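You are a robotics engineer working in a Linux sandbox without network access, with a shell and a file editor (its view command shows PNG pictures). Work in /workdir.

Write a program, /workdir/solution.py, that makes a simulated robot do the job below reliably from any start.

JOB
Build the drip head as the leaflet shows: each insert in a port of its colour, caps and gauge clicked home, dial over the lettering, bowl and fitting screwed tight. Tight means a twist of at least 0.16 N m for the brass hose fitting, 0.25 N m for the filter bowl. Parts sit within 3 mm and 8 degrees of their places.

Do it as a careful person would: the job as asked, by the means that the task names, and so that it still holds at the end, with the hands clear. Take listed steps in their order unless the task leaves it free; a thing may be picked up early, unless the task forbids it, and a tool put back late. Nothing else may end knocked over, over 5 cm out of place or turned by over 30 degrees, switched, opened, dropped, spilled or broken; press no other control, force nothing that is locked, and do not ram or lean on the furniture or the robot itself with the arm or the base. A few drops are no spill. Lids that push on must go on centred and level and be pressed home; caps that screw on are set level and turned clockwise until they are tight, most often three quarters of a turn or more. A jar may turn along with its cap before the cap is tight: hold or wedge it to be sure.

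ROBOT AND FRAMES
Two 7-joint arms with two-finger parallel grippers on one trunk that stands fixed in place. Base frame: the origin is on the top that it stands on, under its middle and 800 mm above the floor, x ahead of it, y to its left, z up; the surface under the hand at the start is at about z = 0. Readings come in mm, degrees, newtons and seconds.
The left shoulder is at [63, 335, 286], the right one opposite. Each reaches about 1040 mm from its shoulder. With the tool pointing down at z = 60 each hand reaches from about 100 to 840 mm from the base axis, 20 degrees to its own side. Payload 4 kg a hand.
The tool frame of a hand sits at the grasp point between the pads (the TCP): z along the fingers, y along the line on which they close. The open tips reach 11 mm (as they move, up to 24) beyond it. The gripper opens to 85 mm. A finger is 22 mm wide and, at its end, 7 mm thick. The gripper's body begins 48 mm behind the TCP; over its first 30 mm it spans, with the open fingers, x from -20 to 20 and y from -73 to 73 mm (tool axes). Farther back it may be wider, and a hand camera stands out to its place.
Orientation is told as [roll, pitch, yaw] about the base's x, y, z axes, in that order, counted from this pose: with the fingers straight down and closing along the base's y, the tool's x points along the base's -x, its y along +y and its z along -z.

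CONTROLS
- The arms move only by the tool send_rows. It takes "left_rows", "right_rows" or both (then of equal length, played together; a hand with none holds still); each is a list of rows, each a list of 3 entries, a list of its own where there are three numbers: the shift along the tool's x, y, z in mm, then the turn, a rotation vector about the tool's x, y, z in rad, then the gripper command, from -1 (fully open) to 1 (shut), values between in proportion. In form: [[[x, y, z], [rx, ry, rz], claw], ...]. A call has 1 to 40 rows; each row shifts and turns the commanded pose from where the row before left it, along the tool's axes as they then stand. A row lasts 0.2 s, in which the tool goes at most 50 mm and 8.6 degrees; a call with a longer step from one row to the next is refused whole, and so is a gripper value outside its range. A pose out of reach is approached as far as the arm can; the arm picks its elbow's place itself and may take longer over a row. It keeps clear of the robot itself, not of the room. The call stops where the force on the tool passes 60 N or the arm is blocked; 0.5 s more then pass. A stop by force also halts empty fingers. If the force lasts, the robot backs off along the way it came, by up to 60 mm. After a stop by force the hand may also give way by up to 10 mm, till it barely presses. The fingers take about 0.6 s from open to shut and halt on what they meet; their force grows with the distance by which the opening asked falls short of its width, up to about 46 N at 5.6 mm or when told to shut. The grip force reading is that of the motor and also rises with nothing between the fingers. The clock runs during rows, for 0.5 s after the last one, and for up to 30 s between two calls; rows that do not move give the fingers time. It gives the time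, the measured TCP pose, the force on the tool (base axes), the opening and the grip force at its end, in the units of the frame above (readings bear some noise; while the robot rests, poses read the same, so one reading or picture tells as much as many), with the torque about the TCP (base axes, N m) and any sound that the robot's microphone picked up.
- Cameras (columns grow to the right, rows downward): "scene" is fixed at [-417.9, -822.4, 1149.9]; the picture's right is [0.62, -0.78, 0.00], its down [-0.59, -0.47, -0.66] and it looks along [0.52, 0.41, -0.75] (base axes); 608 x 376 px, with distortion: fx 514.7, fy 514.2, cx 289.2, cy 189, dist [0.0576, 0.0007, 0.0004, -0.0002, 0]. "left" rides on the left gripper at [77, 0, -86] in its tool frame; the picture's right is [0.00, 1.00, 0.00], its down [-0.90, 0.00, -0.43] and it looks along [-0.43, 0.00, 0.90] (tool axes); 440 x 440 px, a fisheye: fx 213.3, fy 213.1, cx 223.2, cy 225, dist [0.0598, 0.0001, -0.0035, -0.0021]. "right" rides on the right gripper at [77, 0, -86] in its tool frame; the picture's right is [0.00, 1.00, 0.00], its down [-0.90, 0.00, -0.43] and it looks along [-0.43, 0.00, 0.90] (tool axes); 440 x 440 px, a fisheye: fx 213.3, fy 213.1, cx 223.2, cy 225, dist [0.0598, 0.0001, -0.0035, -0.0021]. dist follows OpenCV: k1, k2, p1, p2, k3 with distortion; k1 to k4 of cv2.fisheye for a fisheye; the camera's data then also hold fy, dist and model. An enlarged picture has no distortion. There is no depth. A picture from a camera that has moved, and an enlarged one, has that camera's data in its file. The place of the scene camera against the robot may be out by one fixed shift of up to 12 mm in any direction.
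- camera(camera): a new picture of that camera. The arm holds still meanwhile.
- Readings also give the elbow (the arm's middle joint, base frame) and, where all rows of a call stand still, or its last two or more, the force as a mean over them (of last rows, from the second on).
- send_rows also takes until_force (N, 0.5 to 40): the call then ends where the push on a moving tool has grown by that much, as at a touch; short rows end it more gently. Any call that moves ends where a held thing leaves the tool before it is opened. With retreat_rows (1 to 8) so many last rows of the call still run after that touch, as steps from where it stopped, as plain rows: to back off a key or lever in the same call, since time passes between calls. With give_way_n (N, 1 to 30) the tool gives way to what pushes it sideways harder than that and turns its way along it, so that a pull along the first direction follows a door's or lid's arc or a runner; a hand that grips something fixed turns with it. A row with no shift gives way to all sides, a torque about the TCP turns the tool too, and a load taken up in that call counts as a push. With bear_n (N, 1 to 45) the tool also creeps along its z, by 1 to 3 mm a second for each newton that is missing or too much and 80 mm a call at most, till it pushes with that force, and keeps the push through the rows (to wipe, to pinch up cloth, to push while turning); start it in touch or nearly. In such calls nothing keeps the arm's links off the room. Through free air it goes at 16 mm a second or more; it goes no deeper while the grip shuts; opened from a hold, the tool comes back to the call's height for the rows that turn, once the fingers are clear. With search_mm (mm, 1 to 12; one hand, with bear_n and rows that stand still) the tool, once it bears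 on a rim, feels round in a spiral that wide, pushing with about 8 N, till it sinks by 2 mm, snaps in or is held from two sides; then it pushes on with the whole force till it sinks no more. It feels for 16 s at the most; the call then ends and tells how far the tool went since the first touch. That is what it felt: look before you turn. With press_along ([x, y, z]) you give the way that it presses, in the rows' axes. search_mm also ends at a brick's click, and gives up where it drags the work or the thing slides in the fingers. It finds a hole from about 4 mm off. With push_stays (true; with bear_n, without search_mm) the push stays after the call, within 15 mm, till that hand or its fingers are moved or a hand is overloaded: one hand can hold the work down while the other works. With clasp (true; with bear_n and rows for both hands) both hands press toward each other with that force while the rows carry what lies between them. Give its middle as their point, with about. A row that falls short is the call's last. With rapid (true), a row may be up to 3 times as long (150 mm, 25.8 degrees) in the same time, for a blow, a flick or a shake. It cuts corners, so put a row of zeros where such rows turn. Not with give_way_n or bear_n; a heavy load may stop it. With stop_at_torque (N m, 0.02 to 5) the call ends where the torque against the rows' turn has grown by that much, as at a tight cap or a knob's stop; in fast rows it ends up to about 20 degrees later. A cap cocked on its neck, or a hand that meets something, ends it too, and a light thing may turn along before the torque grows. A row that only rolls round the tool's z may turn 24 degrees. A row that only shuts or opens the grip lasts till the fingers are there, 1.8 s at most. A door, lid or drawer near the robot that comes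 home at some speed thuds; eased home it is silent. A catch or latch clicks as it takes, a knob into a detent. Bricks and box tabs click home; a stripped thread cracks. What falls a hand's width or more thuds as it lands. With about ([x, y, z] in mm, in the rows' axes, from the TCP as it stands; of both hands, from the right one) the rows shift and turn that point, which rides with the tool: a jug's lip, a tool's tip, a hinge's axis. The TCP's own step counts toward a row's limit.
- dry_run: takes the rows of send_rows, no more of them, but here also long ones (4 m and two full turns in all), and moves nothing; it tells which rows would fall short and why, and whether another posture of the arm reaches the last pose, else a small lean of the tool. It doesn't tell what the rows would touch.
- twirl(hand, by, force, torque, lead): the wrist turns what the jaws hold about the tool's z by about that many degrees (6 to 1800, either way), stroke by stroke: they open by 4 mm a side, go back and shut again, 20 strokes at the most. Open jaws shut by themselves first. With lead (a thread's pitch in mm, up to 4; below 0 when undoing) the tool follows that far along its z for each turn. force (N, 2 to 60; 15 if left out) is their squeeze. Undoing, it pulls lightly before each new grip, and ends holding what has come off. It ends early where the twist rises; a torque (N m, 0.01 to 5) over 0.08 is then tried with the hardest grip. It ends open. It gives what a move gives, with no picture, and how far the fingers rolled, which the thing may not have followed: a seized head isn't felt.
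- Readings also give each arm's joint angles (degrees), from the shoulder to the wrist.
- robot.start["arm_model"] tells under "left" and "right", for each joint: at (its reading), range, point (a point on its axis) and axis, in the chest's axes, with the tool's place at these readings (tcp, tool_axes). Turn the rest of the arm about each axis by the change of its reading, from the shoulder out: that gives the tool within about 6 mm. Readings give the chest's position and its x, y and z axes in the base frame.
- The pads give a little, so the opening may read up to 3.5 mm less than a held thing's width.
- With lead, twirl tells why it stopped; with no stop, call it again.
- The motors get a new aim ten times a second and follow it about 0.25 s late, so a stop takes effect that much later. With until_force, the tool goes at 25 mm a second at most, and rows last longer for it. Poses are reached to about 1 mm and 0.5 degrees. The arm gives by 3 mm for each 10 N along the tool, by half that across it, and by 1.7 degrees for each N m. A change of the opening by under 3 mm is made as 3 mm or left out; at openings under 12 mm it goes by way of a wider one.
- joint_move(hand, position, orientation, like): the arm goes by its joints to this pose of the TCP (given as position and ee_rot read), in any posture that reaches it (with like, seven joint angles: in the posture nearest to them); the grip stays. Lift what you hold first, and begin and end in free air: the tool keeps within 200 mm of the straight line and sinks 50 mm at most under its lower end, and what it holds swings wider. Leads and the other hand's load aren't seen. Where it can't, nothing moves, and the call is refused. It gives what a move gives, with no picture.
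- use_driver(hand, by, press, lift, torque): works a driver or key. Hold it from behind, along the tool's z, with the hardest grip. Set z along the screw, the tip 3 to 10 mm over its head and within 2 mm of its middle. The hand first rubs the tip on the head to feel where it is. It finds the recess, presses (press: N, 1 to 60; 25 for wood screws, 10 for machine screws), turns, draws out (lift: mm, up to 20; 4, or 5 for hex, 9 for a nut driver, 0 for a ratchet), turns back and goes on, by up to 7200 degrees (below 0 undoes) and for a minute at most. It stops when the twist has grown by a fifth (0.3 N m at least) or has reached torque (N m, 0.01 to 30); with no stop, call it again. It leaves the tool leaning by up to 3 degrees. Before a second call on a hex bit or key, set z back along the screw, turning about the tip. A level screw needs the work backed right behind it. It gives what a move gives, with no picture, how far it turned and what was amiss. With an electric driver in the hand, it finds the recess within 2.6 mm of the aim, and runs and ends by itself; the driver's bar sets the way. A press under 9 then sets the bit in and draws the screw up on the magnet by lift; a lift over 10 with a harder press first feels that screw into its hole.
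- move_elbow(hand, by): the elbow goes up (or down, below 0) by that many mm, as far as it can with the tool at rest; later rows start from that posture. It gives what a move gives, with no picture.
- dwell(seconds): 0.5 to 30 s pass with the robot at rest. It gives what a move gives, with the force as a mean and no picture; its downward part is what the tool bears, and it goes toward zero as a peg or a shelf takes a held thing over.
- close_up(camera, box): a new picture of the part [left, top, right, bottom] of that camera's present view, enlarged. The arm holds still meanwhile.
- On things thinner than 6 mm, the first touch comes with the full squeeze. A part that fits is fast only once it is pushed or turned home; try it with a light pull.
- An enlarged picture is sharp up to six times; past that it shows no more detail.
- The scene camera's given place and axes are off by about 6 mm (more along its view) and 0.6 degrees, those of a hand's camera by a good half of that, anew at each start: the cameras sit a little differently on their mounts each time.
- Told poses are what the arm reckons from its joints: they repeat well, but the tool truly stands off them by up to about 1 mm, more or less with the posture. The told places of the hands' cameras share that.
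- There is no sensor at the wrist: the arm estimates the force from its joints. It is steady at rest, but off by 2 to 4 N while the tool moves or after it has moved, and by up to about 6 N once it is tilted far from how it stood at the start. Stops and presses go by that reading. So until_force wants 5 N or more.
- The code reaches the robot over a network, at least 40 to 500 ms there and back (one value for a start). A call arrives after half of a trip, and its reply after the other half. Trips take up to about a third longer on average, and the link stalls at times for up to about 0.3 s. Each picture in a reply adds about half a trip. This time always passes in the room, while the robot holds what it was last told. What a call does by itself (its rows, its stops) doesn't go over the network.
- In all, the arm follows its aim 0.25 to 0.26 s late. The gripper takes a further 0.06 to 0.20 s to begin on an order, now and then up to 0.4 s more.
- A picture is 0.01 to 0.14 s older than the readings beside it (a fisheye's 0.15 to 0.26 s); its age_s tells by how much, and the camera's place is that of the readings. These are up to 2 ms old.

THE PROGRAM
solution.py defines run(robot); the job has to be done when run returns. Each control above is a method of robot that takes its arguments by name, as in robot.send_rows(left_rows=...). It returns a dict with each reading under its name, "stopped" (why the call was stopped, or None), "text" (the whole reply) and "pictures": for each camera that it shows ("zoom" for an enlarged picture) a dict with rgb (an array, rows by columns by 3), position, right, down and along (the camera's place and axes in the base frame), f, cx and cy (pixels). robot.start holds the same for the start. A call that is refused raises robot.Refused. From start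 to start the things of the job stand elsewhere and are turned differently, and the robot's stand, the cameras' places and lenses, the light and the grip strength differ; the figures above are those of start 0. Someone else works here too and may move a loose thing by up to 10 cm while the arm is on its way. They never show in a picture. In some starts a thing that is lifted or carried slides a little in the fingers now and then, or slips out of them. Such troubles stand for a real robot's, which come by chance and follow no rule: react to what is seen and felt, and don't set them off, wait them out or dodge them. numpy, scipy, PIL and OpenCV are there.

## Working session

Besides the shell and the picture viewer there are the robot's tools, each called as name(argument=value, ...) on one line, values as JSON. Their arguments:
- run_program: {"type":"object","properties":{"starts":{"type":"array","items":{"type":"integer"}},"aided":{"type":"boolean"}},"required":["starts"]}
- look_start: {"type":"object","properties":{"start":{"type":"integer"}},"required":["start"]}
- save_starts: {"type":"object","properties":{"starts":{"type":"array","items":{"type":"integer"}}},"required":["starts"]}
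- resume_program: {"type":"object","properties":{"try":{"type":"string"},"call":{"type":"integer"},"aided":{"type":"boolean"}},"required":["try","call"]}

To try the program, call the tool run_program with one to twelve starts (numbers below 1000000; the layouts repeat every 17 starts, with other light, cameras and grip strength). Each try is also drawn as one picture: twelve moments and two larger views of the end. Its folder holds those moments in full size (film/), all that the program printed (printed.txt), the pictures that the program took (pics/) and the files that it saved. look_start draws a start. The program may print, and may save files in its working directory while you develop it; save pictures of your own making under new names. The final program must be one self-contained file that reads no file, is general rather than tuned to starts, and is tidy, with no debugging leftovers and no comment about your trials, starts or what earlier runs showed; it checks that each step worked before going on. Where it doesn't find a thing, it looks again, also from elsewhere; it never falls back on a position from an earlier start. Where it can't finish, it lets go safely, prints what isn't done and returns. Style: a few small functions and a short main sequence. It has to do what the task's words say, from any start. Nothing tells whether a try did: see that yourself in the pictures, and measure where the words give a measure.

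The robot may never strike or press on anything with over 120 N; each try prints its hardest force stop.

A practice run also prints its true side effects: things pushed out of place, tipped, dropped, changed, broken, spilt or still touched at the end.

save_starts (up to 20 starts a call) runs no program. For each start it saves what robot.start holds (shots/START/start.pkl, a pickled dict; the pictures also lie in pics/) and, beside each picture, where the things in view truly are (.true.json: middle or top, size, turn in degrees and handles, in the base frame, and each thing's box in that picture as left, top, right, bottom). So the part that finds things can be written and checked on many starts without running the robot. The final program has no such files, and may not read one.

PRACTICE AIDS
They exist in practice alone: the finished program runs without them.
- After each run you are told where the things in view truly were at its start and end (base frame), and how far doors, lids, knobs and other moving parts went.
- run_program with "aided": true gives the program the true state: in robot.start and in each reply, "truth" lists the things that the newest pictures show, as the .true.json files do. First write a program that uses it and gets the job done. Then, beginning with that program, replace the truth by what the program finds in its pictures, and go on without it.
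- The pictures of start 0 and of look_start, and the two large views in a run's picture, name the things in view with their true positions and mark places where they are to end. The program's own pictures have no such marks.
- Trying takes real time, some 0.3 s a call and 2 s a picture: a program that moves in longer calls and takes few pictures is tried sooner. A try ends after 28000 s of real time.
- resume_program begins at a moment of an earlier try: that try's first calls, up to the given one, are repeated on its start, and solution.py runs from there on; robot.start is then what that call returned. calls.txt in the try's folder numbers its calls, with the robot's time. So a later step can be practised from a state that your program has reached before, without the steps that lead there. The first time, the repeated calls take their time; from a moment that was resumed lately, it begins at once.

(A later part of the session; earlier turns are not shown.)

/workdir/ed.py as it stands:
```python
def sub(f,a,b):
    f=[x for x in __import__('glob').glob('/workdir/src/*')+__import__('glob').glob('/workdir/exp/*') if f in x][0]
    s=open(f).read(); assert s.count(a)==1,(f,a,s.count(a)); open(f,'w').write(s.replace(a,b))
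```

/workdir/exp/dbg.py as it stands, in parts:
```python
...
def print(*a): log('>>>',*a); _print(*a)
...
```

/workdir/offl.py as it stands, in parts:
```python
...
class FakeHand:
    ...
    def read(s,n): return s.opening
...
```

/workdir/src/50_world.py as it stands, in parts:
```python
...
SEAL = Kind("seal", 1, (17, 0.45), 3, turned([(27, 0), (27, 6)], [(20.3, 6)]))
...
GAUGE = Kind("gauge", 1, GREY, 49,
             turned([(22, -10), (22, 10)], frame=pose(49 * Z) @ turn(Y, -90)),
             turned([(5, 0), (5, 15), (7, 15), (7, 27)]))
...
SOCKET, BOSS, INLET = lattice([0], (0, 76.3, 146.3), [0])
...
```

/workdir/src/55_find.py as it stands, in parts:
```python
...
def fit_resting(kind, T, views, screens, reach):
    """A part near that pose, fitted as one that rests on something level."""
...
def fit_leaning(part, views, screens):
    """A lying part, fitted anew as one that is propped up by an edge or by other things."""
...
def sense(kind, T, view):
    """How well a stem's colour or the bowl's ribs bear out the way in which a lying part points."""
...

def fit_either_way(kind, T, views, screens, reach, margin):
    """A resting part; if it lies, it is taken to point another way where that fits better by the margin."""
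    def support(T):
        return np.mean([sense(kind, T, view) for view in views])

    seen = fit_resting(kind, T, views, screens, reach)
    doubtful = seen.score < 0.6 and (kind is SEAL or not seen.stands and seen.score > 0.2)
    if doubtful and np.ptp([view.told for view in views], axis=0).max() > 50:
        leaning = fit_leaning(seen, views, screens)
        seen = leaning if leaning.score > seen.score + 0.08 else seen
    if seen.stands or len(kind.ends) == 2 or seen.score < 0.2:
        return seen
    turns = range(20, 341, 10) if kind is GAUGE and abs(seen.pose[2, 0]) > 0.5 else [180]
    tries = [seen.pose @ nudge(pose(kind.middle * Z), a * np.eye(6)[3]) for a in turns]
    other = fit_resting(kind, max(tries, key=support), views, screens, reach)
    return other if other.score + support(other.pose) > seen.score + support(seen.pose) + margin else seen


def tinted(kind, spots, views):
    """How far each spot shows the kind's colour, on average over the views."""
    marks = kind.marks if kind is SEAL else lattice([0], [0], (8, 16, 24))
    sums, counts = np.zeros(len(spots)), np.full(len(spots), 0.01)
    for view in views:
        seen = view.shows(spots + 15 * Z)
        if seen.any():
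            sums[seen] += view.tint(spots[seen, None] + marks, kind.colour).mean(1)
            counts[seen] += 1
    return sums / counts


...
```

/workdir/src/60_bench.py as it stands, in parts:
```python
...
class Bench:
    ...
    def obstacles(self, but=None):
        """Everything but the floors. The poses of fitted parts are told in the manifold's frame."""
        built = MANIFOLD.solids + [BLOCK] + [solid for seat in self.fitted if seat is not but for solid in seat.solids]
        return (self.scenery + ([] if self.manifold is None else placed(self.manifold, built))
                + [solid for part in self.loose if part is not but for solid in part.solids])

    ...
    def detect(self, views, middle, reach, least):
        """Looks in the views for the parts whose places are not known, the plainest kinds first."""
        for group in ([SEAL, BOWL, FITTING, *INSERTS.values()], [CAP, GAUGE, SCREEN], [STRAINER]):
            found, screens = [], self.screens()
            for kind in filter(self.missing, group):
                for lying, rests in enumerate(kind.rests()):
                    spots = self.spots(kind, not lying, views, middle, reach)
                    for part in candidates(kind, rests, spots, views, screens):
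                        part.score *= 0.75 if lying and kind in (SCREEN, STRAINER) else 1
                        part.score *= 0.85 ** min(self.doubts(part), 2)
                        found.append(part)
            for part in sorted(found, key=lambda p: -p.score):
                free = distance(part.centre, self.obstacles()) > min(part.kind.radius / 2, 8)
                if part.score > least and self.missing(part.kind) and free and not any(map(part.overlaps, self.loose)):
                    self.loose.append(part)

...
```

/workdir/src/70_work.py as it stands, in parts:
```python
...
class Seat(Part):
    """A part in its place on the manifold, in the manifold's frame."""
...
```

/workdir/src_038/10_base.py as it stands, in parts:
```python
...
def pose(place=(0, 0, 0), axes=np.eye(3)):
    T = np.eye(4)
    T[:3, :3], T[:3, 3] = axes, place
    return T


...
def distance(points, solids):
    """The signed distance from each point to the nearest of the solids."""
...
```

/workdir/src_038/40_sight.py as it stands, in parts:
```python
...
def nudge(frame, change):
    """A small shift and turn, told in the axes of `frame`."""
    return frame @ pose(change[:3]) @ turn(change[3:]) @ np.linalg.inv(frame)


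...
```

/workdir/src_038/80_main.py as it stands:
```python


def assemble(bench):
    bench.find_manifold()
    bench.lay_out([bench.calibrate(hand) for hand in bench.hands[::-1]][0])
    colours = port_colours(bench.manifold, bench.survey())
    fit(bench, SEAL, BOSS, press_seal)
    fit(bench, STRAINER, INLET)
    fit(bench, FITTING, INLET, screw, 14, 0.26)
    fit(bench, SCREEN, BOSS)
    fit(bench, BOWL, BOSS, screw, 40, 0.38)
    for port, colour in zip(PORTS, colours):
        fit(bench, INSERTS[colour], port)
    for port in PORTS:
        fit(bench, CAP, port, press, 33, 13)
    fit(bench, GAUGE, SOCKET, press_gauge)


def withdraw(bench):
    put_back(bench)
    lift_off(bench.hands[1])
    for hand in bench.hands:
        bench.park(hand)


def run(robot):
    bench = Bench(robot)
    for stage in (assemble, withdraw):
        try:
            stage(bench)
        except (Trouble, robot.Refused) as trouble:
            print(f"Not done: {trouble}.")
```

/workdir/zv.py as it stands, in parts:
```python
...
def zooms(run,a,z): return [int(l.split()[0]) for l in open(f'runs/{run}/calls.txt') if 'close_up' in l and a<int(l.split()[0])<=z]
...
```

```bash
cd /workdir && cat src/70_work.py src/80_main.py; cat t26.py; cat exp/dbg.py; cat mk.sh build.sh
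```

```text
# ---------------------------------------------------------------- moving parts

# The heights of a part's foot: clear of its seat, where it is let go, at rest, and home.
DEPTHS = {SEAL: (88.5, 88.5, 63, 49), STRAINER: (63.5, 55, 49, 49), FITTING: (77, 55, 55, 49),
          SCREEN: (84.4, 67.6, 67.6, 67.6), BOWL: (117.6, 60.2, 60.2, 54.5), CAP: (77, 50, 50, 49),
          GAUGE: (65.4, 50, 50, 48.3), **dict.fromkeys(INSERTS.values(), (63.2, 55, 49, 49))}
# Where a part is tried in its seat: along the line of sight, which pictures tell least well, and across.
FEELS = [(0, 0), (-1.7, 0), (1.7, 0), (0, 0), (-3.4, 0), (3.4, 0), (0, -1.5), (0, 1.5),
         (-5.1, 0), (5.1, 0), (-1.7, -1.5), (1.7, 1.5), (-1.7, 1.5), (1.7, -1.5)]


class Seat(Part):
    """A part in its place on the manifold, in the manifold's frame."""

    def __init__(self, kind, place):
        self.place, self.examined, self.turned = place, False, 0
        self.clear, self.release, self.rest, self.home = DEPTHS[kind]
        super().__init__(kind, self.at(self.rest))

    def at(self, height):
        return pose(self.place + height * Z)


def inspect(bench, hand, part, views):
    """Adds a close look to the views of a part and corrects its pose; tells whether the hand is still over it."""
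    hover, screens = hand.aim, nearby(bench.screens(part), part.centre, 200)
    views.append(hand.look(part.corners(22)))
    seen = fit_either_way(part.kind, part.pose, views, screens, 8, 0.08)
    if len(views) == 1 and (seen.score < 0.5 or angle(views[0].camera[:3, 3] - part.centre, Z) > 48):
        views[:0] = bench.surround(part.centre, [(yaw, 170, 55, 55) for yaw in (90, -90)], hand)
        seen = fit_either_way(part.kind, part.pose, views, screens, 16, 0)
    if seen.score < 0.4 or hand.aim is hover and likeness(part.kind, seen.pose, views[-1:], screens) < 0.3:
        hand.failures.append(hover @ pose(HOVER * Z))
        raise Trouble(f"the {part.kind.name} is not where it was seen")
    error = np.linalg.norm(seen.corners(0) - part.corners(0), axis=1).max()
    part.pose, part.score = seen.pose, seen.score
    return hand.aim is hover and error < 3 + len(views)


def reach_for(bench, part, moves):
    """Brings an open hand over a part, for the best of the moves that an arm can make."""
    tried = []
    for move in moves:
        hand, tool = move.hand, part.pose @ move.hold.tool
        if len(tried) < 12 and not any(h is hand and np.allclose(T[:3, :3], tool[:3, :3], atol=0.2) for h, T in tried):
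            tried.append((hand, tool))
            hand.asked = move.hold.width + 2 * move.hold.room
            if bench.travel(hand, tool @ pose(-HOVER * Z), [tool, raised(tool, 60)]):
                return move
    raise Trouble(f"neither hand gets at the {part.kind.name}")


def approach(bench, part, seat):
    """Chooses a move, and chooses again as long as a close look finds the part otherwise than thought."""
    views = []
    for _ in range(4):
        move = reach_for(bench, part, plan(bench, part, seat))
        if inspect(bench, move.hand, part, views):
            return move
    raise Trouble(f"the {part.kind.name} does not keep its place")


def take(move, part):
    """Grips a part and lifts it; notes how it lies in the hand."""
    hand, hold = move.hand, move.hold
    tool = part.pose @ hold.tool
    hand.failures.append(tool)
    hand.settle(tool @ pose(-45 * Z))
    hand.feel(45 * tool[:3, 2])
    miss = carry(np.linalg.inv(tool), hand.pose[:3, 3][None])[0]
    if abs(miss[2]) > 4.5 or abs(hand.grip(hold.width - 6) - hold.width) > 4:
        let_go(move)
        raise Trouble(f"the fingers did not close on the {part.kind.name}")
    move.source, move.grasp = hand.aim, np.linalg.inv(hold.tool @ pose(miss * (1, 0, 1)))
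    hand.load = Part(part.kind, move.grasp).corners(0)
    hand.move(raised(hand.aim, 20), raised(hand.aim, 50), step=15)


def let_go(move):
    hand = move.hand
    hand.load = np.zeros((0, 3))
    hand.grip(move.hold.width + 2 * move.hold.room)
    hand.move(hand.aim @ pose(-20 * Z), hand.aim @ pose(-HOVER * Z), step=15)


def bring(bench, move, part, height):
    """Carries the held part to a place over the best goal that the arm can reach."""
    for goal in move.goals[:20]:
        tool = goal @ move.hold.tool
        if bench.travel(move.hand, raised(tool, height), [tool, tool @ pose(-HOVER * Z)], part):
            return goal
    raise Trouble(f"the {move.hand.side} arm cannot bring the {part.kind.name} where it has to go")


def check_grasp(move, part, also=np.zeros((0, 3))):
    """Looks at the held part, which may have slid, and at some points near it."""
    hand = move.hand
    held = Part(part.kind, hand.pose @ move.grasp)
    view = hand.look(np.vstack([held.corners(12), also]))
    if abs(hand.read("opening") - move.hold.width) > 4:
        raise Trouble(f"the {part.kind.name} is no longer held as it was")
    if part.kind is not SEAL:
        seen = fit_held(part.kind, held.pose, view, [])
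        if seen.score > 0.3:
            move.grasp = np.linalg.inv(hand.pose) @ seen.pose
        elif seen.score < 0.15 and move.purpose == "seat":
            raise Trouble(f"the {part.kind.name} has turned in the hand")
    return view


def put_down(bench, move, part):
    """Sets the held part down on the bench."""
    hand = move.hand
    goal = bring(bench, move, part, 30)
    check_grasp(move, part)
    hand.settle(raised(goal @ np.linalg.inv(move.grasp), 8))
    hand.feel(-16 * Z, 6)
    part.pose = pose((hand.pose @ move.grasp - goal)[:3, 3] * (1, 1, 0)) @ goal
    part.stops.append(part.centre)
    let_go(move)


def insert(bench, move, part, seat):
    """Lowers the held part into its seat and lets go; where it meets the rim, it is tried a little aside."""
    hand, clear = move.hand, seat.clear - seat.release
    goal = np.linalg.inv(bench.manifold) @ bring(bench, move, part, clear + 14)
    for along, across in FEELS:
        view = check_grasp(move, part, carry(bench.manifold, seat.place + lattice((-28, 28), (-28, 28), [55])))
        if not bench.refit([view], seat.place, Part(part.kind, hand.pose @ move.grasp).solids) and not seat.examined:
            raise Trouble(f"the {part.kind.name}'s seat is not where it was")
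        sight = unit((bench.manifold @ goal - view.camera)[:3, 3] * (1, 1, 0))
        tool = pose(along * sight + across * np.cross(Z, sight)) @ bench.manifold @ goal @ np.linalg.inv(move.grasp)
        hand.settle(raised(tool, clear + 4 * (clear > 0)))
        if part.kind is SEAL:
            return let_go(move)
        hand.feel(-(clear + 9) * Z, 6)
        if hand.pose[2, 3] - tool[2, 3] < 4:
            return let_go(move)
        hand.move(raised(tool, clear + 14), step=10)
    raise Trouble(f"the {part.kind.name} does not go into its seat")


def is_seated(bench, seat, views):
    """Whether the views show a part in the seat. The seal may lie askew on its boss; its pose is noted."""
    screens = nearby(bench.screens(seat), carry(bench.manifold, [seat.place + 90 * Z]), 100)
    if seat.kind is SEAL:
        seen = fit_leaning(Part(SEAL, bench.manifold @ seat.at(54)), views, screens)
        seat.pose = np.linalg.inv(bench.manifold) @ seen.pose
        return seen.score > 0.4 and np.linalg.norm((seat.centre - seat.place)[:2]) < 9
    return any(likeness(seat.kind, bench.manifold @ seat.at(height), views, screens) > 0.35
               for height in np.arange(seat.rest, seat.home - 1, -2.8))


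def advance(bench, seat):
    """Brings a part to its seat, or to a place on the bench if it has to be turned or freed first."""
    part = bench.part = bench.choose(seat.kind)
    move = bench.move = approach(bench, part, seat)
    take(move, part)
    if move.purpose == "seat":
        insert(bench, move, part, seat)
        part.pose = bench.manifold @ seat.pose
        if not is_seated(bench, seat, [move.hand.look(part.corners(25))]):
            raise Trouble(f"the {seat.kind.name} is not to be seen in its seat")
        bench.loose.remove(part)
        bench.fitted.append(seat)
    else:
        put_down(bench, move, part)
    move.hand.failures.pop()
    bench.part = bench.move = None


def put_back(bench):
    """Sets down a part that is still held, where it was taken from if the arm gets there."""
    move, part = bench.move, bench.part
    if move and len(move.hand.load):
        hand = move.hand
        if hand.grip(hand.asked) > hand.asked + 2.5:
            hand.send([raised(hand.aim, 25)], step=10)
            bench.travel(hand, raised(move.source, 30), but=part)
            hand.feel(-hand.pose[2, 3] * Z)
        part.pose = hand.pose @ move.grasp
        let_go(move)


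def recover(bench, seat):
    """After trouble: frees the hands, and looks at the seat and for the part in question."""
    put_back(bench)
    lift_off(bench.hands[1])
    if seat in bench.fitted:
        bench.fitted.remove(seat)
    views = bench.examine(seat.place)
    seat.examined, part, bench.part, bench.move = True, bench.part, None, None
    if is_seated(bench, seat, views) and (seat.rest > seat.home or is_felt(bench, seat)):
        bench.fitted.append(seat)
    if part in bench.loose:
        bench.loose.remove(part)
        bench.doubted.append(part)
        if bench.missing(part.kind):
            bench.search(part.centre)


# ---------------------------------------------------------------- making parts fast

def stand_over(bench, hands, seat, tools, opening, avoid=(), extras=0):
    """Brings a hand over the easiest of some tool poses, which are told in the manifold's frame."""
    poses = bench.manifold @ np.array(tools)
    risks = risk(raised(poses, 8), opening, 2, bench.obstacles(seat) + [*avoid], bench.floors).clip(0, 20) + extras
    options = [(cost + 2 * (np.linalg.norm((hand.aim - T)[:3, 3]) > 200) + np.linalg.norm((hand.aim - T)[:3, :3]) / 5,
                hand, T, tool) for hand in hands
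               for cost, T, tool in zip(effort(hand, poses) + hand.wariness(poses) + risks, poses, tools)]
    for cost, hand, T, tool in sorted(options, key=lambda option: option[0])[:30]:
        hand.asked = opening
        if cost < np.inf and bench.travel(hand, raised(T, 45), [raised(T, -3)]):
            place = tool[:3, 3] * (1, 1, 0)
            view = hand.look(carry(bench.manifold, place + lattice((-45, 45), (-45, 45), (DECK, tool[2, 3]))))
            if not bench.refit([view], place) and not seat.examined:
                raise Trouble(f"the {seat.kind.name}'s seat is not where it was")
            return hand, bench.manifold @ tool
    raise Trouble(f"no hand gets to the {seat.kind.name}")


def tips_over(bench, seat, height, opening, leans=(0, -8, 8), yaws=HEADINGS):
    """Brings a hand over a seat; gives it and the pose in which its finger tips are at that height."""
    tools = [tool_pose(seat.place + height * Z, yaw) @ turn(Y, lean) @ pose((-11 * np.sign(lean), 0, -tip_reach(opening)))
             for yaw in yaws for lean in leans]
    return stand_over(bench, bench.hands, seat, tools, opening, extras=np.tile(np.abs(leans), len(yaws)) / 3)


def bear_down(hand, tool, start, limit, spread=0):
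    """Presses down from `start` over a pose, till it is there, a click comes or the force is at the limit.

    The hand gives way to forces from the side, and where it meets resistance the fingers part by up
    to `spread`. It lifts off again and tells how far short its tips stayed.
    """
    hand.settle(raised(tool, start))
    unloaded, opening = hand.read("force"), hand.asked
    for _ in range(20):
        force = hand.read("force") - unloaded
        short = (hand.pose - tool)[2, 3] + tip_reach(opening) - tip_reach(hand.asked)
        if hand.clicked or force[2] > limit or short < 0.7:
            break
        hand.asked = min(hand.asked + 3.5 * (force[2] > 7), opening + spread)
        step = min(short + 0.5, 5 if force[2] < limit - 8 else 3)
        hand.send([pose(force * (0.1, 0.1, 0) - step * Z) @ hand.aim], touching=True)
    hand.move(raised(tool, start), raised(tool, 30), step=10)
    hand.asked = opening
    return short


def is_felt(bench, seat):
    """Whether the finger tips meet the top of a part that drops into its seat."""
    hand, tool = tips_over(bench, seat, seat.home + seat.kind.height - 6, 2 * seat.kind.radius - 8)
    return abs(bear_down(hand, tool, 12, 8) - 6) < 3


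def press(bench, seat, shoulder, opening):
    """Presses a part till it clicks, on its face that lies at the height `shoulder`."""
    hand, tool = tips_over(bench, seat, seat.home + shoulder - 6, opening)
    bear_down(hand, tool, 13, 49)
    if not any(each.clicked for each in bench.hands):
        hand.failures.append(tool)
        raise Trouble(f"the {seat.kind.name} has not clicked home")


def level_seal(bench, seat):
    """Presses the high side of a seal that lies askew down and outward."""
    high = unit(seat.pose[:3, 2] * (-1, -1, 0))
    crest = ((carry(seat.pose, circle(SEAL.radius, SEAL.height, 3)[0]) - seat.place) @ high).max()
    opening, yaw = min(2 * crest - 8, 45), np.degrees(np.arctan2(high[1], high[0]))
    hand, tool = tips_over(bench, seat, seat.centre[2] + 3, opening, [0], yaw + np.array([80, 90, 100, -80, -90, -100]))
    bear_down(hand, tool, 16, 28, 45 - opening)


def sink_seal(bench, seat):
    """Walks the seal down its boss in short strokes, crosswise in turn, so that it stays level."""
    hand, tool = tips_over(bench, seat, seat.home + SEAL.height, 45, [0])
    crosswise = [T for T in (tool @ turn(Z, 90), tool @ turn(Z, -90)) if hand.reaches([raised(T, 30), T])]
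    for depth in np.arange(seat.pose[2, 3] - seat.home - 4, -6, -4):
        for T in (tool, *crosswise[:1]):
            hand.move(raised(T, 30))
            bear_down(hand, raised(T, depth), 12, 26)


def press_seal(bench, seat):
    """Presses the seal till it is seen to lie flat round the foot of its boss."""
    for _ in range(8):
        bench.fitted.remove(seat)
        if not is_seated(bench, seat, bench.examine(seat.place)):
            raise Trouble("the seal has left its boss")
        bench.fitted.append(seat)
        tilt = angle(seat.pose[:3, 2], Z)
        if tilt < 4 and seat.pose[2, 3] < seat.home + 1.5:
            return
        (level_seal if tilt > 7 else sink_seal)(bench, seat)
    raise Trouble("the seal does not go home")


def press_gauge(bench, seat):
    """Presses the gauge home, provided that its dial faces the lettering."""
    views = bench.examine(seat.place)
    seen = fit_resting(GAUGE, bench.manifold @ seat.pose, views, bench.screens(seat), 2)
    if angle(seen.pose[:3, 0], bench.manifold[:3, 0]) > 4:
        bench.fitted.remove(seat)
        bench.loose.append(seen)
    else:
        press(bench, seat, GAUGE.height, 0)


def hold_down(bench, hand, seat):
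    """Has a hand bear on the manifold between its farthest ports, leaning away from the seat."""
    tools = [tool_pose(PORTS[[0, 1, 3, 4]].mean(0) + (DECK + 3) * Z, yaw, (x, y, 0)) @ pose(-tip_reach(0) * Z)
             for yaw in HEADINGS for x in (15, 25) for y in (-10, 0, 10, 20)]
    swept = placed(bench.manifold, [rod(seat.place + 150 * Z, seat.place + 500 * Z, 130)])
    hand, tool = stand_over(bench, [hand], seat, tools, 0, swept)
    hand.settle(raised(tool, 8))
    hand.bearing = True
    if not hand.feel(-20 * Z):
        raise Trouble("the manifold is not to be felt")
    hand.send([hand.aim] * 6, bear_n=20, push_stays=True, press_along=(-hand.aim[2, :3]).tolist())


def lift_off(hand):
    if hand.bearing:
        hand.bearing = False
        hand.send([raised(hand.aim, 25), raised(hand.aim, 70)], step=10)


def screw(bench, seat, depth, torque):
    """Turns a part clockwise till it is tight, while the other hand holds the manifold down."""
    opening = 2 * seat.kind.radius + 12
    hold_down(bench, bench.hands[1], seat)
    tools = [tool_pose(seat.place + (seat.rest + depth + tip_reach(opening)) * Z, yaw) for yaw in HEADINGS]
    hand, tool = stand_over(bench, bench.hands[:1], seat, tools, opening)
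    hand.settle(raised(tool, 30))
    hand.feel(-30 * Z)
    for _ in range(4):
        reply = hand.note(hand.robot.twirl(hand=hand.side, by=720, force=30, torque=torque, lead=3))
        hand.aim, tight = hand.pose, "rose to the torque" in reply["text"]
        seat.turned += reply["fingers rolled"]
        if tight:
            break
    hand.move(raised(hand.aim, 20), raised(hand.aim, 70), step=15)
    lift_off(bench.hands[1])
    if not tight or seat.turned < 540:
        raise Trouble(f"the {seat.kind.name} has not run down its thread and become tight")


def fit(bench, kind, place, fasten=None, *how):
    """Fits one part and makes it fast; after trouble it takes stock and tries again."""
    seat, troubled = Seat(kind, place), False
    for hand in bench.hands:
        hand.clicked = False
    for _ in range(14):
        try:
            if troubled:
                recover(bench, seat)
            troubled = False
            if seat not in bench.fitted:
                advance(bench, seat)
            if fasten and seat in bench.fitted:
                fasten(bench, seat, *how)
            if seat in bench.fitted:
                seat.pose = seat.at(seat.home)
                return
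        except (Trouble, bench.hands[0].robot.Refused) as trouble:
            print(f"Trying again: {trouble}.")
            troubled = True
    raise Trouble(f"the {kind.name} could not be fitted")


def assemble(bench):
    bench.find_manifold()
    bench.find_sprayer()
    bench.lay_out([bench.calibrate(hand) for hand in bench.hands[::-1]][0])
    colours = port_colours(bench.manifold, bench.survey())
    fit(bench, SEAL, BOSS, press_seal)
    fit(bench, STRAINER, INLET)
    fit(bench, FITTING, INLET, screw, 14, 0.26)
    fit(bench, SCREEN, BOSS)
    fit(bench, BOWL, BOSS, screw, 40, 0.38)
    for port, colour in zip(PORTS, colours):
        fit(bench, INSERTS[colour], port)
    for port in PORTS:
        fit(bench, CAP, port, press, 33, 13)
    fit(bench, GAUGE, SOCKET, press_gauge)


def withdraw(bench):
    put_back(bench)
    lift_off(bench.hands[1])
    for hand in bench.hands:
        bench.park(hand)


def run(robot):
    bench = Bench(robot)
    for stage in (assemble, withdraw):
        try:
            stage(bench)
        except (Trouble, robot.Refused) as trouble:
            print(f"Not done: {trouble}.")
from t9 import *
import t8
G=t8.g
for name in ('fit_resting','fit_leaning'):
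    def w(o,name):
        def f(*a):
            r=o(*a); print('     ',name,r.kind.name,r.centre.round(),f'{r.score:.2f} pitch {r.pose[2,2]:.2f}') if r.score>0.3 or r.kind.name=='seal' else 0; return r
        return f
    G[name]=w(G[name],name)
b,vs=redo('038_start4','miss1635',1623,1635,GAUGE,(239,-148,0),150,0.42)
b2,vs2=redo('038_start11','miss0147',134,147,SEAL,(298,60,0),150,0.42)
print([(p.kind.name,p.centre) for p in b2.loose if p.kind is SEAL],b2.fitted)
grid([wire(v,[s for p in b.loose for s in p.solids]) for v in vs[:3]]+[wire(v,[]) for v in vs2[:3]])


# ---- development tracing
import pickle, time, sys
np.set_printoptions(suppress=True, precision=1, linewidth=200)
NAMES={'red flow insert':'red insert','green flow insert':'green insert','blue flow insert':'blue insert','inlet strainer':'strainer','orange seal':'seal','filter screen':'screen','barbed cap':'cap','brass hose fitting':'fitting','filter bowl':'bowl','pressure gauge':'gauge'}
KINDS = [SEAL, STRAINER, SCREEN, FITTING, BOWL, *INSERTS.values(), CAP, GAUGE]
G=dict(n=0,calls=0,pics=0,t0=time.time(),truth=[],clock=0,views=[])
def log(*a):
    with open('log.txt','a') as f: _print(f"[{G['calls']} {G['clock']:.0f}s {time.time()-G['t0']:.0f}r]",*a,file=f)
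import builtins
_print=builtins.print
def print(*a): log('>>>',*a); _print(*a)
class Pk(pickle.Pickler):
    def persistent_id(s,o): return ('k',o.name) if isinstance(o,Kind) else ('r',0) if isinstance(o,Spy) else ('c',o.__name__) if isinstance(o,type) and o.__name__ in ('Bench','Hand','Part','Seat') else None
class Un(pickle.Unpickler):
    def persistent_load(s,p): return [k for k in KINDS if k.name==p[1]][0] if p[0]=='k' else G['robot'] if p[0]=='r' else globals()[p[1]]
def save(b): Pk(open(f"state{G.get('step',0):02d}.pkl",'wb')).dump((G['calls'],G.get('step',0),G['colours'],b.__dict__))
def terr(kind,T):
    c=carry(T,[kind.height/2*Z])[0]
    L=[(np.linalg.norm(c-t['centre']),t) for t in G['truth'] if NAMES.get(t['name'])==kind.name]
    if not L: return ''
    d,t=min(L,key=lambda x:x[0]); return f"err {c-t['centre']} tilt {t.get('tilt')}"
def shot(tag,view,items,scr=[]):
    im=np.round(view.tone**2-4)[:,:,::-1].astype(np.uint8).copy()
    for shape,T,col in items:
        for u in view.pixels(view.trace(shape,T,2.0,scr)[0]): cv2.circle(im,(int(round(u[0])),int(round(u[1]))),0,col,-1)
    G['n']+=1; cv2.putText(im,f"{G['n']} {tag}",(3,14),0,0.5,(0,255,255),1); cv2.imwrite(f"d{G['n']:03d}.jpg",im,[1,92]); return f"#{G['n']}"
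def tl(T): return f"t{angle(T[:3,2],-Z):.0f}{'u' if T[2,0]>0.05 else 'd' if T[2,0]<-0.05 else ''}y{tilt_and_yaw(T)[1]:.0f}"
def wrap(owner,name):
    def deco(f):
        orig=getattr(owner,name) if owner else globals()[name]
        g=lambda *a,**k: f(orig,*a,**k)
        setattr(owner,name,g) if owner else globals().__setitem__(name,g)
    return deco
class Spy:
    def __init__(s,r): s.r=r; s.start=r.start; s.Refused=r.Refused; G['truth']=r.start.get('truth',[])
    def __getattr__(s,n):
        def f(**k):
            r=getattr(s.r,n)(**k); G['calls']+=1
            G['truth']=r.get('truth') or G['truth']; G['clock']=r.get('clock',G['clock'])
            if n=='joint_move': log('    unwind',k['hand'],r['stopped'])
            if n=='twirl' or 'bear_n' in k: log('   ',n,r['stopped'],{a:b for a,b in r.items() if not a.startswith(('left','right','chest','clock','text','pictures','truth','stopped'))},[r[x] for x in r if x.endswith('_position') and (k.get('hand','?') in x or x[:-9]+'_rows' in k)],r['right_force'])
            elif r.get('heard') or r.get('stopped') and 'changed by' not in r['stopped']: log('    !',r.get('heard'),r.get('stopped'))
            if n=='send_rows' and 'short' in r['text']: log('    short:',r['text'][:200].replace('\n',' '))
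            if n=='dry_run' and 'fall short' in r['text']: G['dry']=G.get('dry',0)+1; G['why']=r['text']
            return r
        return f
@wrap(Hand,'outlet')
def _(o,h,T,s):
    r=o(h,T,s)
    if not np.allclose(r,T) and G.get('out')!=T.tobytes(): G['out']=T.tobytes(); log('    outlet',T[:3,3],(r-T)[:2,3])
    return r
@wrap(Hand,'look')
def _(o,h,p):
    G['view']=o(h,p); return G['view']
@wrap(None,'find_sprayer')
def _(o,views,place):
    r=o(views,place); F=r and r[3][0]
    log('sprayer',len(views),r and (F[:3,3]-place,rotvec(F)[2]),*[shot('sprayer',v,[(Shape(*[turned([(26,0),(26,105)],frame=pose((0,y,0))) for y in (-17,17)],turned([(8,44),(8,58)],frame=pose(212*Z)@turn(X,90))),F@pose(-95*Z),(0,0,255))] if r else []) for v in views[:2]]); return r
@wrap(Bench,'detect')
def _(o,b,views,*a):
    old=list(b.loose); o(b,views,*a)
    for p in b.loose:
        if p not in old: log('  found',p.kind.name,p.centre,'|' if p.stands else '_',f'{p.score:.2f}',terr(p.kind,p.pose))
    if len(views)<=4:
        for v in views: shot('search',v,[(p.kind.shape,p.pose,(0,0,255)) for p in b.loose])
@wrap(None,'reach_for')
def _(o,b,part,moves):
    G['dry']=0
    try: m=o(b,part,moves)
    except Trouble: log('  noway',len(moves),G['dry'],G.get('why','')[:300]); raise
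    log(f"{part.kind.name} {part.centre} {m.purpose} {m.hand.side} cost {m.cost:.1f} (#{moves.index(m)}, dry {G['dry']}) {tl(part.pose@m.hold.tool)} > {tl(m.goals[0]@m.hold.tool)} w{m.hold.width} r{m.hold.room}"); return m
@wrap(None,'fit_either_way')
def _(o,*a):
    G['seen']=o(*a); return G['seen']
@wrap(None,'inspect')
def _(o,b,h,part,views):
    old=part.corners(0); e='?'; n=len(views)
    try: e=o(b,h,part,views); return e
    finally: log(f"  inspect {e} n{len(views)} {G['seen'].score:.2f} moved {np.linalg.norm(G['seen'].corners(0)-old,axis=1).max():.1f}",terr(part.kind,G['seen'].pose),*[shot('inspect',v,[(part.kind.shape,G['seen'].pose,(0,0,255))]) for v in (views[n:] or views)[::2]])
@wrap(None,'fit_held')
def _(o,kind,T,view,scr):
    p=o(kind,T,view,scr); h=view.hand.pose; c=[kind.middle*Z]
    log(f"  held {p.score:.2f} slid {(carry(p.pose,c)-carry(T,c))[0]@h[:3,:3]} rot {rotvec(p.pose@np.linalg.inv(T))@h[:3,:3]} op {view.hand.read('opening')}",terr(kind,p.pose),shot('held',view,[(kind.shape,p.pose,(0,0,255))])); return p
@wrap(Bench,'refit')
def _(o,b,views,place,*a,**k):
    old=b.manifold; sc=[]; om=match
    globals()['match']=lambda *a:(sc.append(om(*a)),G.__setitem__('sh',a))[0] or sc[-1]
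    try: r=o(b,views,place,*a,**k)
    finally: globals()['match']=om
    log(f"  refit {r} {np.round(np.array(sc)*100)} by {(carry(b.manifold,[place])-carry(old,[place]))[0][:2]} at {carry(b.manifold,[place])[0][:2]} yaw {rotvec(b.manifold)[2]:.2f}",views and shot('refit',views[-1],[(G['sh'][0],b.manifold,(0,255,255))],G['sh'][3])); return r
@wrap(Hand,'feel')
def _(o,h,shift,*a):
    p=h.pose[:3,3]; r=o(h,shift,*a); log(f"  feel {r} went {(h.pose[:3,3]-p)@unit(shift):.1f}/{np.linalg.norm(shift):.0f} side {h.pose[:3,3]-p-unit(shift)*((h.pose[:3,3]-p)@unit(shift))} F {h.read('force')}"); return r
@wrap(None,'is_seated')
def _(o,b,seat,views):
    sc=[]; ol=likeness
    globals()['likeness']=lambda *a:(sc.append(ol(*a)),sc[-1])[1]
    r=o(b,seat,views); globals()['likeness']=ol
    T=b.manifold@seat.pose; log('  seated',r,len(views),np.round(np.array(sc)*100),f'z{seat.pose[2,3]:.1f} a{angle(seat.pose[:3,2],Z):.0f}' if seat.kind is SEAL else '',terr(seat.kind,T),shot('seated',views[0],[(seat.kind.shape,T,(0,0,255))])); return r
@wrap(None,'bear_down')
def _(o,*a):
    tr=[]; os=Hand.send
    def send(h,*a,**k):
        r=os(h,*a,**k)
        if k.get('touching'): tr.append(f"{h.pose[2,3]-tip_reach(h.asked):.1f}:{h.read('force')[2]:.0f}"); G['F']=h.read('force'); G['tl']=h.side+tl(h.pose)
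        return r
    Hand.send=send
    try: return o(*a)
    finally: Hand.send=os; b,seat=G['seat']; log('  press',G.get('tl'),' '.join(tr),G.get('F'),terr(seat.kind,b.manifold@pose(seat.place+seat.home*Z)))
@wrap(None,'screw')
def _(o,b,seat,*a):
    r=o(b,seat,*a); log('  screw',r,terr(seat.kind,b.manifold@pose(seat.place+seat.home*Z))); return r
@wrap(None,'stand_over')
def _(o,b,hands,seat,*a,**k):
    G['dry']=0; G['seat']=b,seat; h,T=o(b,hands,seat,*a,**k); log('  over',seat.kind.name,h.side,tl(T),'dry',G['dry']); return h,T
@wrap(None,'port_colours')
def _(o,*a):
    if not RESUME: G['colours']=o(*a); log(G['colours'])
    return G['colours']
@wrap(None,'fit')
def _(o,b,kind,place,*a):
    if G.get('step',0)==0 and not RESUME: save(b); log('SAVED 0')
    G['step']=G.get('step',0)+1
    if G['step']>G.get('skip',0) and (not ONLY or G['step'] in ONLY):
        o(b,kind,place,*a); save(b); log('DONE',G['step'],kind.name)
@wrap(None,'run')
def _(o,robot):
    G['robot']=Spy(robot)
    if RESUME:
        G['calls'],G['skip'],G['colours'],d=Un(open(RESUME,'rb')).load(); survey=Bench.survey; [p.__dict__.setdefault('stops',[]) for p in d['loose']]
        Bench.__init__=lambda b,r: b.__dict__.update(d)
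        Bench.find_manifold=Bench.find_sprayer=Bench.calibrate=Bench.lay_out=lambda *a: None
        Bench.survey=lambda b: survey(b) if G.get('step') else None
    try: o(G['robot'])
    finally: log('end')
DROP=globals().get('DROP',0)
if DROP:
    @wrap(Hand,'move')
    def _(o,h,*path,step=40.0):
        rng=G.setdefault('rng',np.random.default_rng(int(abs(h.robot.start['right_position'][1])*10+abs(h.robot.start['left_position'][0])*10)+SEED))
        if len(h.load) and not G.get('back') and len(path)>1 and rng.random()<DROP*(0.3 if len(path)==2 else 0.7):
            rows=h.rows(path,step)[:38]; rows=rows[:rng.integers(1,len(rows)+1)]; c=rows[0][2]
            rows[-1][2]=max(c-0.4,-1); h.robot.send_rows(**{h.side+'_rows':rows+[[[0,0,0],[0,0,0],max(c-0.4,-1)]]})
            h.note(h.robot.send_rows(**{h.side+'_rows':[[[0,0,0],[0,0,0],c]]})); h.aim=h.pose
            log('  DROP at',h.pose[:3,3]); raise Trouble('test drop')
        return o(h,*path,step=step)
    @wrap(None,'put_back')
    def _(o,b):
        G['back']=True
        try: return o(b)
        finally: G['back']=False
    @wrap(None,'fit')
    def _(o,b,*a):
        try: o(b,*a)
        except Trouble as t: print('FAILED',t); put_back(b); lift_off(b.hands[1]); b.part=b.move=None
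@wrap(Bench,'search')
def _(o,b,place):
    o(b,place); ms=[k for k in KINDS if b.missing(k)]
    for k in ms:
        log('  STILL MISSING',k.name,'near',place,[(t['centre'],t.get('tilt')) for t in G['truth'] if NAMES.get(t['name'])==k.name and not any(np.linalg.norm(carry(T,[k.height/2*Z])[0]-t['centre'])<15 for T in [p.pose for p in b.loose if p.kind is k]+[b.manifold@p.pose for p in b.fitted if p.kind is k])])
        if G.get('colours'): Pk(open(f"miss{G['calls']:04d}.pkl",'wb')).dump((G['calls'],G.get('step',0),G['colours'],b.__dict__))
@wrap(Hand,'look')
def _(o,h,p):
    r=o(h,p); open('sides.txt','a').write(f"{G['calls']} {h.side} {h.read('opening')}\n"); return r
#!/bin/bash
# usage: mk.sh [state.pkl|-] [steps]   (development build with tracing)
cd /workdir; R=None; [ -n "$1" ] && [ "$1" != - ] && R="'/workdir/$1'"
echo "RESUME=$R; ONLY=[$2]; DROP=${DROP:-0}; SEED=${SEED:-0}" > /tmp/cfg.py; ./build.sh /tmp/cfg.py exp/dbg.py
#!/bin/bash
# usage: build.sh main.py  (concatenates the numbered sources and the given main)
cd /workdir; cat src/[1-8]*.py "$@" > solution.py; python3 -m py_compile solution.py
```

```bash
cd /workdir && cat t9.py t8.py ed.py lg.sh; ls; ls -d runs/* tries/* 2>/dev/null | tail -30
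```

```text
from zv import *
from t23 import renew
import re
def redo(run,pk,a,z,drop=None,middle=None,reach=560,least=0.25):
    b=renew(load(f'runs/{run}/{pk}.pkl'),*[(-95,-420,42)]*run.endswith('14')); old=list(b.loose); b.loose=[p for p in old if drop and p.kind is not drop]
    calls=zooms(run,a,z); vs=[sview(run,c,b) for c in calls]
    t=time.time(); b.detect(vs,b.origin[:3,3] if middle is None else np.array(middle),reach,least); print(run,pk,len(vs),f'{time.time()-t:.0f}s',len(old),len(b.loose),flush=True)
    for p in b.loose:
        o=min((q for q in old if q.kind is p.kind),key=lambda q:np.linalg.norm(q.centre-p.centre),default=None)
        d=np.linalg.norm(o.corners(0).mean(0)-p.corners(0).mean(0)) if o else 99
        if d>1: print('  ',p.kind.name,p.centre.round(),f'{p.score:.2f} pitch {p.pose[2,2]:.2f} x {p.pose[2,0]:.2f} was',o and o.centre.round(),o and f'{o.score:.2f}')
    return b,vs
if __name__=='__main__':
    for run in sys.argv[1:]:
        end=int(re.search(r'\[(\d+) [^\n]*SAVED',open(f'runs/{run}/log.txt').read()).group(1))
        redo(run,'state00',zooms(run,0,end)[-20]-1,end)
import sys,time,pickle
from offl import *
g=lib(); globals().update(g)
class Un(pickle.Unpickler):
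    def persistent_load(s,p): return [k for k in KINDS if k.name==p[1]][0] if p[0]=='k' else None if p[0]=='r' else globals()[p[1]]
def load(f):
    c,step,col,d=Un(open(f,'rb')).load(); b=Bench.__new__(Bench); d.pop('floors',None); b.__dict__.update(d); [p.__dict__.setdefault('stops',[]) for p in d['loose']]; return b
def tl(T): return f"t{angle(T[:3,2],-Z):.0f}{'u' if T[2,0]>0.05 else 'd' if T[2,0]<-0.05 else ''}y{tilt_and_yaw(T)[1]:.0f}"
def show(b,p,seat,n=1):
    t=time.time(); ms=plan(b,p,seat)
    print(p.kind.name,p.centre.round(),'|' if p.stands else '_',len(ms),f'{time.time()-t:.1f}s',[f"{m.purpose} {m.hand.side} {m.cost:.1f} hold{m.hold.cost:.1f} {tl(p.pose@m.hold.tool)}>{tl(m.goals[0]@m.hold.tool)} {m.goals[0][:2,3].round()}" for m in ms[:n]])
if __name__=='__main__':
    b=load('runs/029_start9/state01.pkl'); b.scenery=TRUNK+b.scenery[len(TRUNK):]
    p=[p for p in b.loose if p.kind is STRAINER][0]
    show(b,p,Seat(STRAINER,INLET))
    p.pose=pose((53,20,0))@STRAINER.lying(110); show(b,p,Seat(STRAINER,INLET),2)
    for p in b.loose:
        if p.kind in (CAP,*INSERTS.values()): show(b,p,Seat(p.kind,PORTS[1]))
def sub(f,a,b):
    f=[x for x in __import__('glob').glob('/workdir/src/*')+__import__('glob').glob('/workdir/exp/*') if f in x][0]
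    s=open(f).read(); assert s.count(a)==1,(f,a,s.count(a)); open(f,'w').write(s.replace(a,b))
#!/bin/bash
# usage: lg.sh run_start [sed range] : compact log
sed -n "${2:-1,\$}p" /workdir/runs/$1/log.txt | grep -v "refit True\|  over \|snap None" | sed -E 's/ [0-9]+s [0-9]+r\]/]/; s/  +/ /g; s/side \[[^]]*\] //; s/ \((right|left) hand\)//; s/cost //; s/; the commanded pose.*//; s/\[ /[/g' | cut -c1-${3:-170}
__pycache__
build.sh
calib.pkl
cloud.pkl
d1.py
d2.py
d3.py
d4.py
d5.py
d6.py
d7.py
d8.py
d9.py
ed.py
exp
found0.pkl
found1.pkl
found10.pkl
found2.pkl
found3.pkl
found4.pkl
found5.pkl
found6.pkl
found7.pkl
found8.pkl
found9.pkl
g0.py
g1.pkl
g1.py
g2.pkl
g2.py
g3.pkl
g3.py
g4.pkl
g4.py
g5.py
g6.py
geo_files.json
geofit.py
lay.py
lg.sh
lib0.py
mk.sh
montage.py
o0.txt
o1.txt
offl.py
p.out
pics
runs
sh.py
shots
solution.py
src
src_029
src_038
start0
t1.py
t10.py
t11.py
t12.py
t13.py
t14.py
t15.py
t16.py
t17.py
t18.py
t19.py
t2.py
t20.py
t21.py
t22.py
t23.py
t24.py
t25.py
t26.py
t3.py
t4.py
t5.py
t6.py
t7.py
t8.py
t9.py
tools.py
v
zv.py
runs/031_start0
runs/031_start9
runs/032_start9
runs/033_start0
runs/033_start1
runs/034_start0
runs/035_start0
runs/036_start2
runs/036_start3
runs/036_start4
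runs/037_start10
runs/037_start11
runs/037_start12
runs/037_start13
runs/037_start5
runs/037_start6
runs/037_start7
runs/037_start8
runs/038_start11
runs/038_start12
runs/038_start14
runs/038_start15
runs/038_start16
runs/038_start3
runs/038_start4
runs/038_start5
runs/038_start7
runs/038_start9
runs/039_start3
runs/040_start9
```

```bash
cd /workdir && cat > /tmp/e1.py <<'EOF'
from ed import sub
s=open('/workdir/src/55_find.py').read()
a=s.index('def fit_either_way'); b=s.index('def tinted')
new='''def fit_pointing(part, views, screens, reach, margin):
    """A lying part, taken to point another way where that fits better by the margin."""
    def support(T):
        return np.mean([sense(kind, T, view) for view in views])

    kind = part.kind
    if part.stands or len(kind.ends) == 2 or part.score < 0.2:
        return part
    tries = [part.pose @ nudge(pose(kind.middle * Z), a * np.eye(6)[3])
             for a in (range(20, 341, 10) if kind is GAUGE else [180])]
    tries = [T for T in tries if T[2, 2] < 0.45 or kind is not GAUGE]
    other = fit_resting(kind, max(tries, key=support), views, screens, reach)
    better = other.score + support(other.pose) > part.score + support(part.pose) + margin
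    return other if better else part


def fit_loose(kind, T, views, screens, reach, margin):
    """A loose part near that pose, whichever way it points or leans."""
    seen = fit_resting(kind, T, views, screens, reach)
    seen = fit_pointing(seen, views, screens, reach, margin)
    doubtful = 0.15 < seen.score < 0.6 and (kind is SEAL or not seen.stands)
    if doubtful and np.ptp([view.told for view in views], axis=0).max() > 50:
        leaning = fit_leaning(seen, views, screens)
        if leaning.score > seen.score + 0.08 and (kind is SEAL or not leaning.stands):
            return fit_pointing(leaning, views, screens, reach, margin)
    return seen


'''
open('/workdir/src/55_find.py','w').write(s[:a]+new+s[b:])
import glob
for f in glob.glob('/workdir/src/*.py')+['/workdir/exp/dbg.py']:
    t=open(f).read()
    if 'fit_either_way' in t: open(f,'w').write(t.replace('fit_either_way','fit_loose'))
sub('60_','free = distance(part.centre, self.obstacles()) > min(part.kind.radius / 2, 8)','free = part.kind is SEAL or distance(part.centre, self.obstacles()) > min(part.kind.radius / 2, 8)')
sub('70_','np.linalg.norm((seat.centre - seat.place)[:2]) < 9','np.linalg.norm((seat.centre - seat.place)[:2]) < 14')
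EOF
python3 /tmp/e1.py 2>&1 || PYTHONPATH=/workdir python3 /tmp/e1.py; cat offl.py | head -20; cat >> t26.py <<'EOF'
seat=Seat(SEAL,BOSS); 
calls=zooms('038_start11',100,147); print(calls)
EOF
python3 t26.py; grep -a -n "" runs/038_start11/log.txt | sed -n 25,60p | cut -c1-200
```

```text
import pickle,glob,sys,numpy as np,cv2,types
from montage import montage
def lib():
    g={}
    exec(compile(''.join(open(f).read() for f in sorted(glob.glob('/workdir/src/[1-8]*.py'))),'lib','exec'),g)
    return g
def data(s):
    return pickle.load(open(sorted(glob.glob(f'/workdir/runs/*_start{s}/data.pkl'))[-1],'rb'))
class FakeHand:
    def __init__(s,side): s.side=side; s.mount=np.eye(4)
    def read(s,n): return s.opening
def views(d,View):
    H={s:FakeHand(s) for s in ('left','right')}; out=[]
    for v in d['views']:
        h=H[v['side']]; h.pose=v['pose']; h.opening=v['opening']
        w=View(v['pic'],h); w.tag=v['tag']; w.tool=v['pose']; w.truth=v['truth']; out.append(w)
    return H,out
def draw(view,items,scale=1,img=None):
    im=cv2.resize(view.rgb[:,:,::-1].astype(np.uint8),None,fx=scale,fy=scale,interpolation=cv2.INTER_CUBIC) if img is None else img
    for shape,T,col in items:
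      fit_resting gauge [  89. -197.   22.] 0.52 pitch 0.34
      fit_resting gauge [  89. -197.   22.] 0.62 pitch 0.35
038_start4 miss1635 4 15s 0 1
   gauge [  89. -197.   22.] 0.62 pitch 0.35 x -0.01 was None None
      fit_resting seal [296.  83.  52.] 0.60 pitch 1.00
      fit_leaning seal [297.  86.  68.] 0.85 pitch 0.72
      fit_resting seal [308. 133.  52.] 0.06 pitch 1.00
      fit_resting seal [312. -62.  52.] 0.10 pitch 1.00
038_start11 miss0147 4 1s 17 18
   seal [297.  86.  68.] 0.85 pitch 0.72 x -0.01 was None None
[('seal', array([296.77020271,  85.77469258,  67.74060586]))] []
[101, 102, 105, 106, 112, 125, 128, 131, 134, 138, 141, 144, 147]
25:[119 241s 531r]   DROP at [296.6  65.6 123.5]
26:[119 241s 531r] >>> Trying again: test drop.
27:[134 264s 559r]   refit True [44. 59. 58. 50. 45. 60. 56. 54.] by [ 0.9 -0.1] at [297.2  65.2] yaw 0.61 #2
28:[134 264s 559r]   seated False 4 [] err [ -0.8 -22.8  -3. ] tilt 43 #3
29:[147 292s 587r]   STILL MISSING seal near [296.9  65.7 105.4] [([298.0, 88.0, 69.0], 43)]
30:[211 348s 762r]   found bowl [372.4 300.   50. ] | 0.85 
31:[211 348s 762r]   found green insert [ 383.8 -203.7   27. ] | 0.82 err [-2.2 -1.7 -0. ] tilt 0
32:[211 348s 762r]   found red insert [ 366.5 -394.8   14. ] | 0.82 err [-2.5 -1.8  0. ] tilt 0
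33:[211 348s 762r]   found blue insert [ 246.1 -333.5   27. ] | 0.82 err [-2.9 -2.5  0. ] tilt 0
34:[211 348s 762r]   found green insert [ 332.6 -319.2   27. ] | 0.77 err [-2.4 -2.2  0. ] tilt 0
35:[211 348s 762r]   found blue insert [ 148.5 -270.    14. ] | 0.77 err [-2.5 -2.   0. ] tilt 0
36:[211 348s 762r]   found red insert [ 378.7 -253.7   27. ] | 0.71 err [-2.3 -1.7 -0. ] tilt 0
37:[211 348s 762r]   found fitting [225.1 314.7  29.6] _ 0.67 err [-0.4  0.2 -0.2] tilt 90
38:[211 348s 762r]   found cap [ 267.9 -227.5   27.1] _ 0.66 err [-1.9 -2.4  0.2] tilt 90
39:[211 348s 762r]   found screen [145.1 185.5  24.9] | 0.65 err [ 0.1  0.5 -0.1] tilt 0
40:[211 348s 762r]   found cap [224.3 171.2  27. ] _ 0.65 err [0.5 0.6 0. ] tilt 90
41:[211 348s 762r]   found cap [203.2 -37.1  29.5] | 0.63 err [-1.8 -2.1 -0.5] tilt 0
42:[211 348s 762r]   found cap [ 151.1 -339.4   14.1] _ 0.62 err [-3.  -2.4  0.2] tilt 90
43:[211 348s 762r]   found cap [ 237.9 -443.5    6.8] _ 0.58 err [ 43.8 -27.6  -6.3] tilt 90
44:[211 348s 762r]   found cap [ 245.5 -280.6   27.1] _ 0.57 err [-3.  -1.2  0. ] tilt 90
45:[211 348s 762r]   found gauge [219.9  90.4  23. ] _ 0.57 
46:[211 348s 762r]   found strainer [248.8 282.3  27. ] | 0.73 err [-0.2  0.3 -0. ] tilt 0
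47:[211 348s 762r] >>> Trying again: no loose seal is to be seen.
48:[226 410s 811r]   refit True [43. 53. 54. 49. 35. 58. 56. 52.] by [0.2 0.5] at [297.4  65.6] yaw 0.13 #8
49:[226 410s 811r]   seated False 4 [] err [ -0.6 -22.4  -3. ] tilt 43 #9
50:[236 431s 830r]     unwind right None
51:[293 484s 999r]   found bowl [372.6 299.9  50.1] | 0.84 
52:[293 484s 999r]   found red insert [ 378.1 -252.5   27. ] | 0.84 err [-2.9 -0.5  0. ] tilt 0
53:[293 484s 999r]   found red insert [ 366.1 -392.5   14. ] | 0.82 err [-2.9  0.5  0. ] tilt 0
54:[293 484s 999r]   found green insert [ 331.8 -316.8   27. ] | 0.78 err [-3.2  0.2  0. ] tilt 0
55:[293 484s 999r]   found green insert [ 384.6 -202.6   27. ] | 0.78 err [-1.4 -0.6 -0. ] tilt 0
56:[293 484s 999r]   found blue insert [ 148.7 -268.2   14. ] | 0.75 err [-2.3 -0.2  0. ] tilt 0
57:[293 484s 999r]   found fitting [225.4 314.4  29.7] _ 0.67 err [-0.1 -0.1 -0.3] tilt 90
58:[293 484s 999r]   found blue insert [ 246.1 -331.    27. ] | 0.64 err [-2.9 -0.  -0. ] tilt 0
59:[293 484s 999r]   found screen [145.2 185.3  25. ] | 0.73 err [ 0.2  0.3 -0. ] tilt 0
60:[293 484s 999r]   found cap [224.2 171.1  27. ] _ 0.67 err [0.4 0.4 0. ] tilt 90
```

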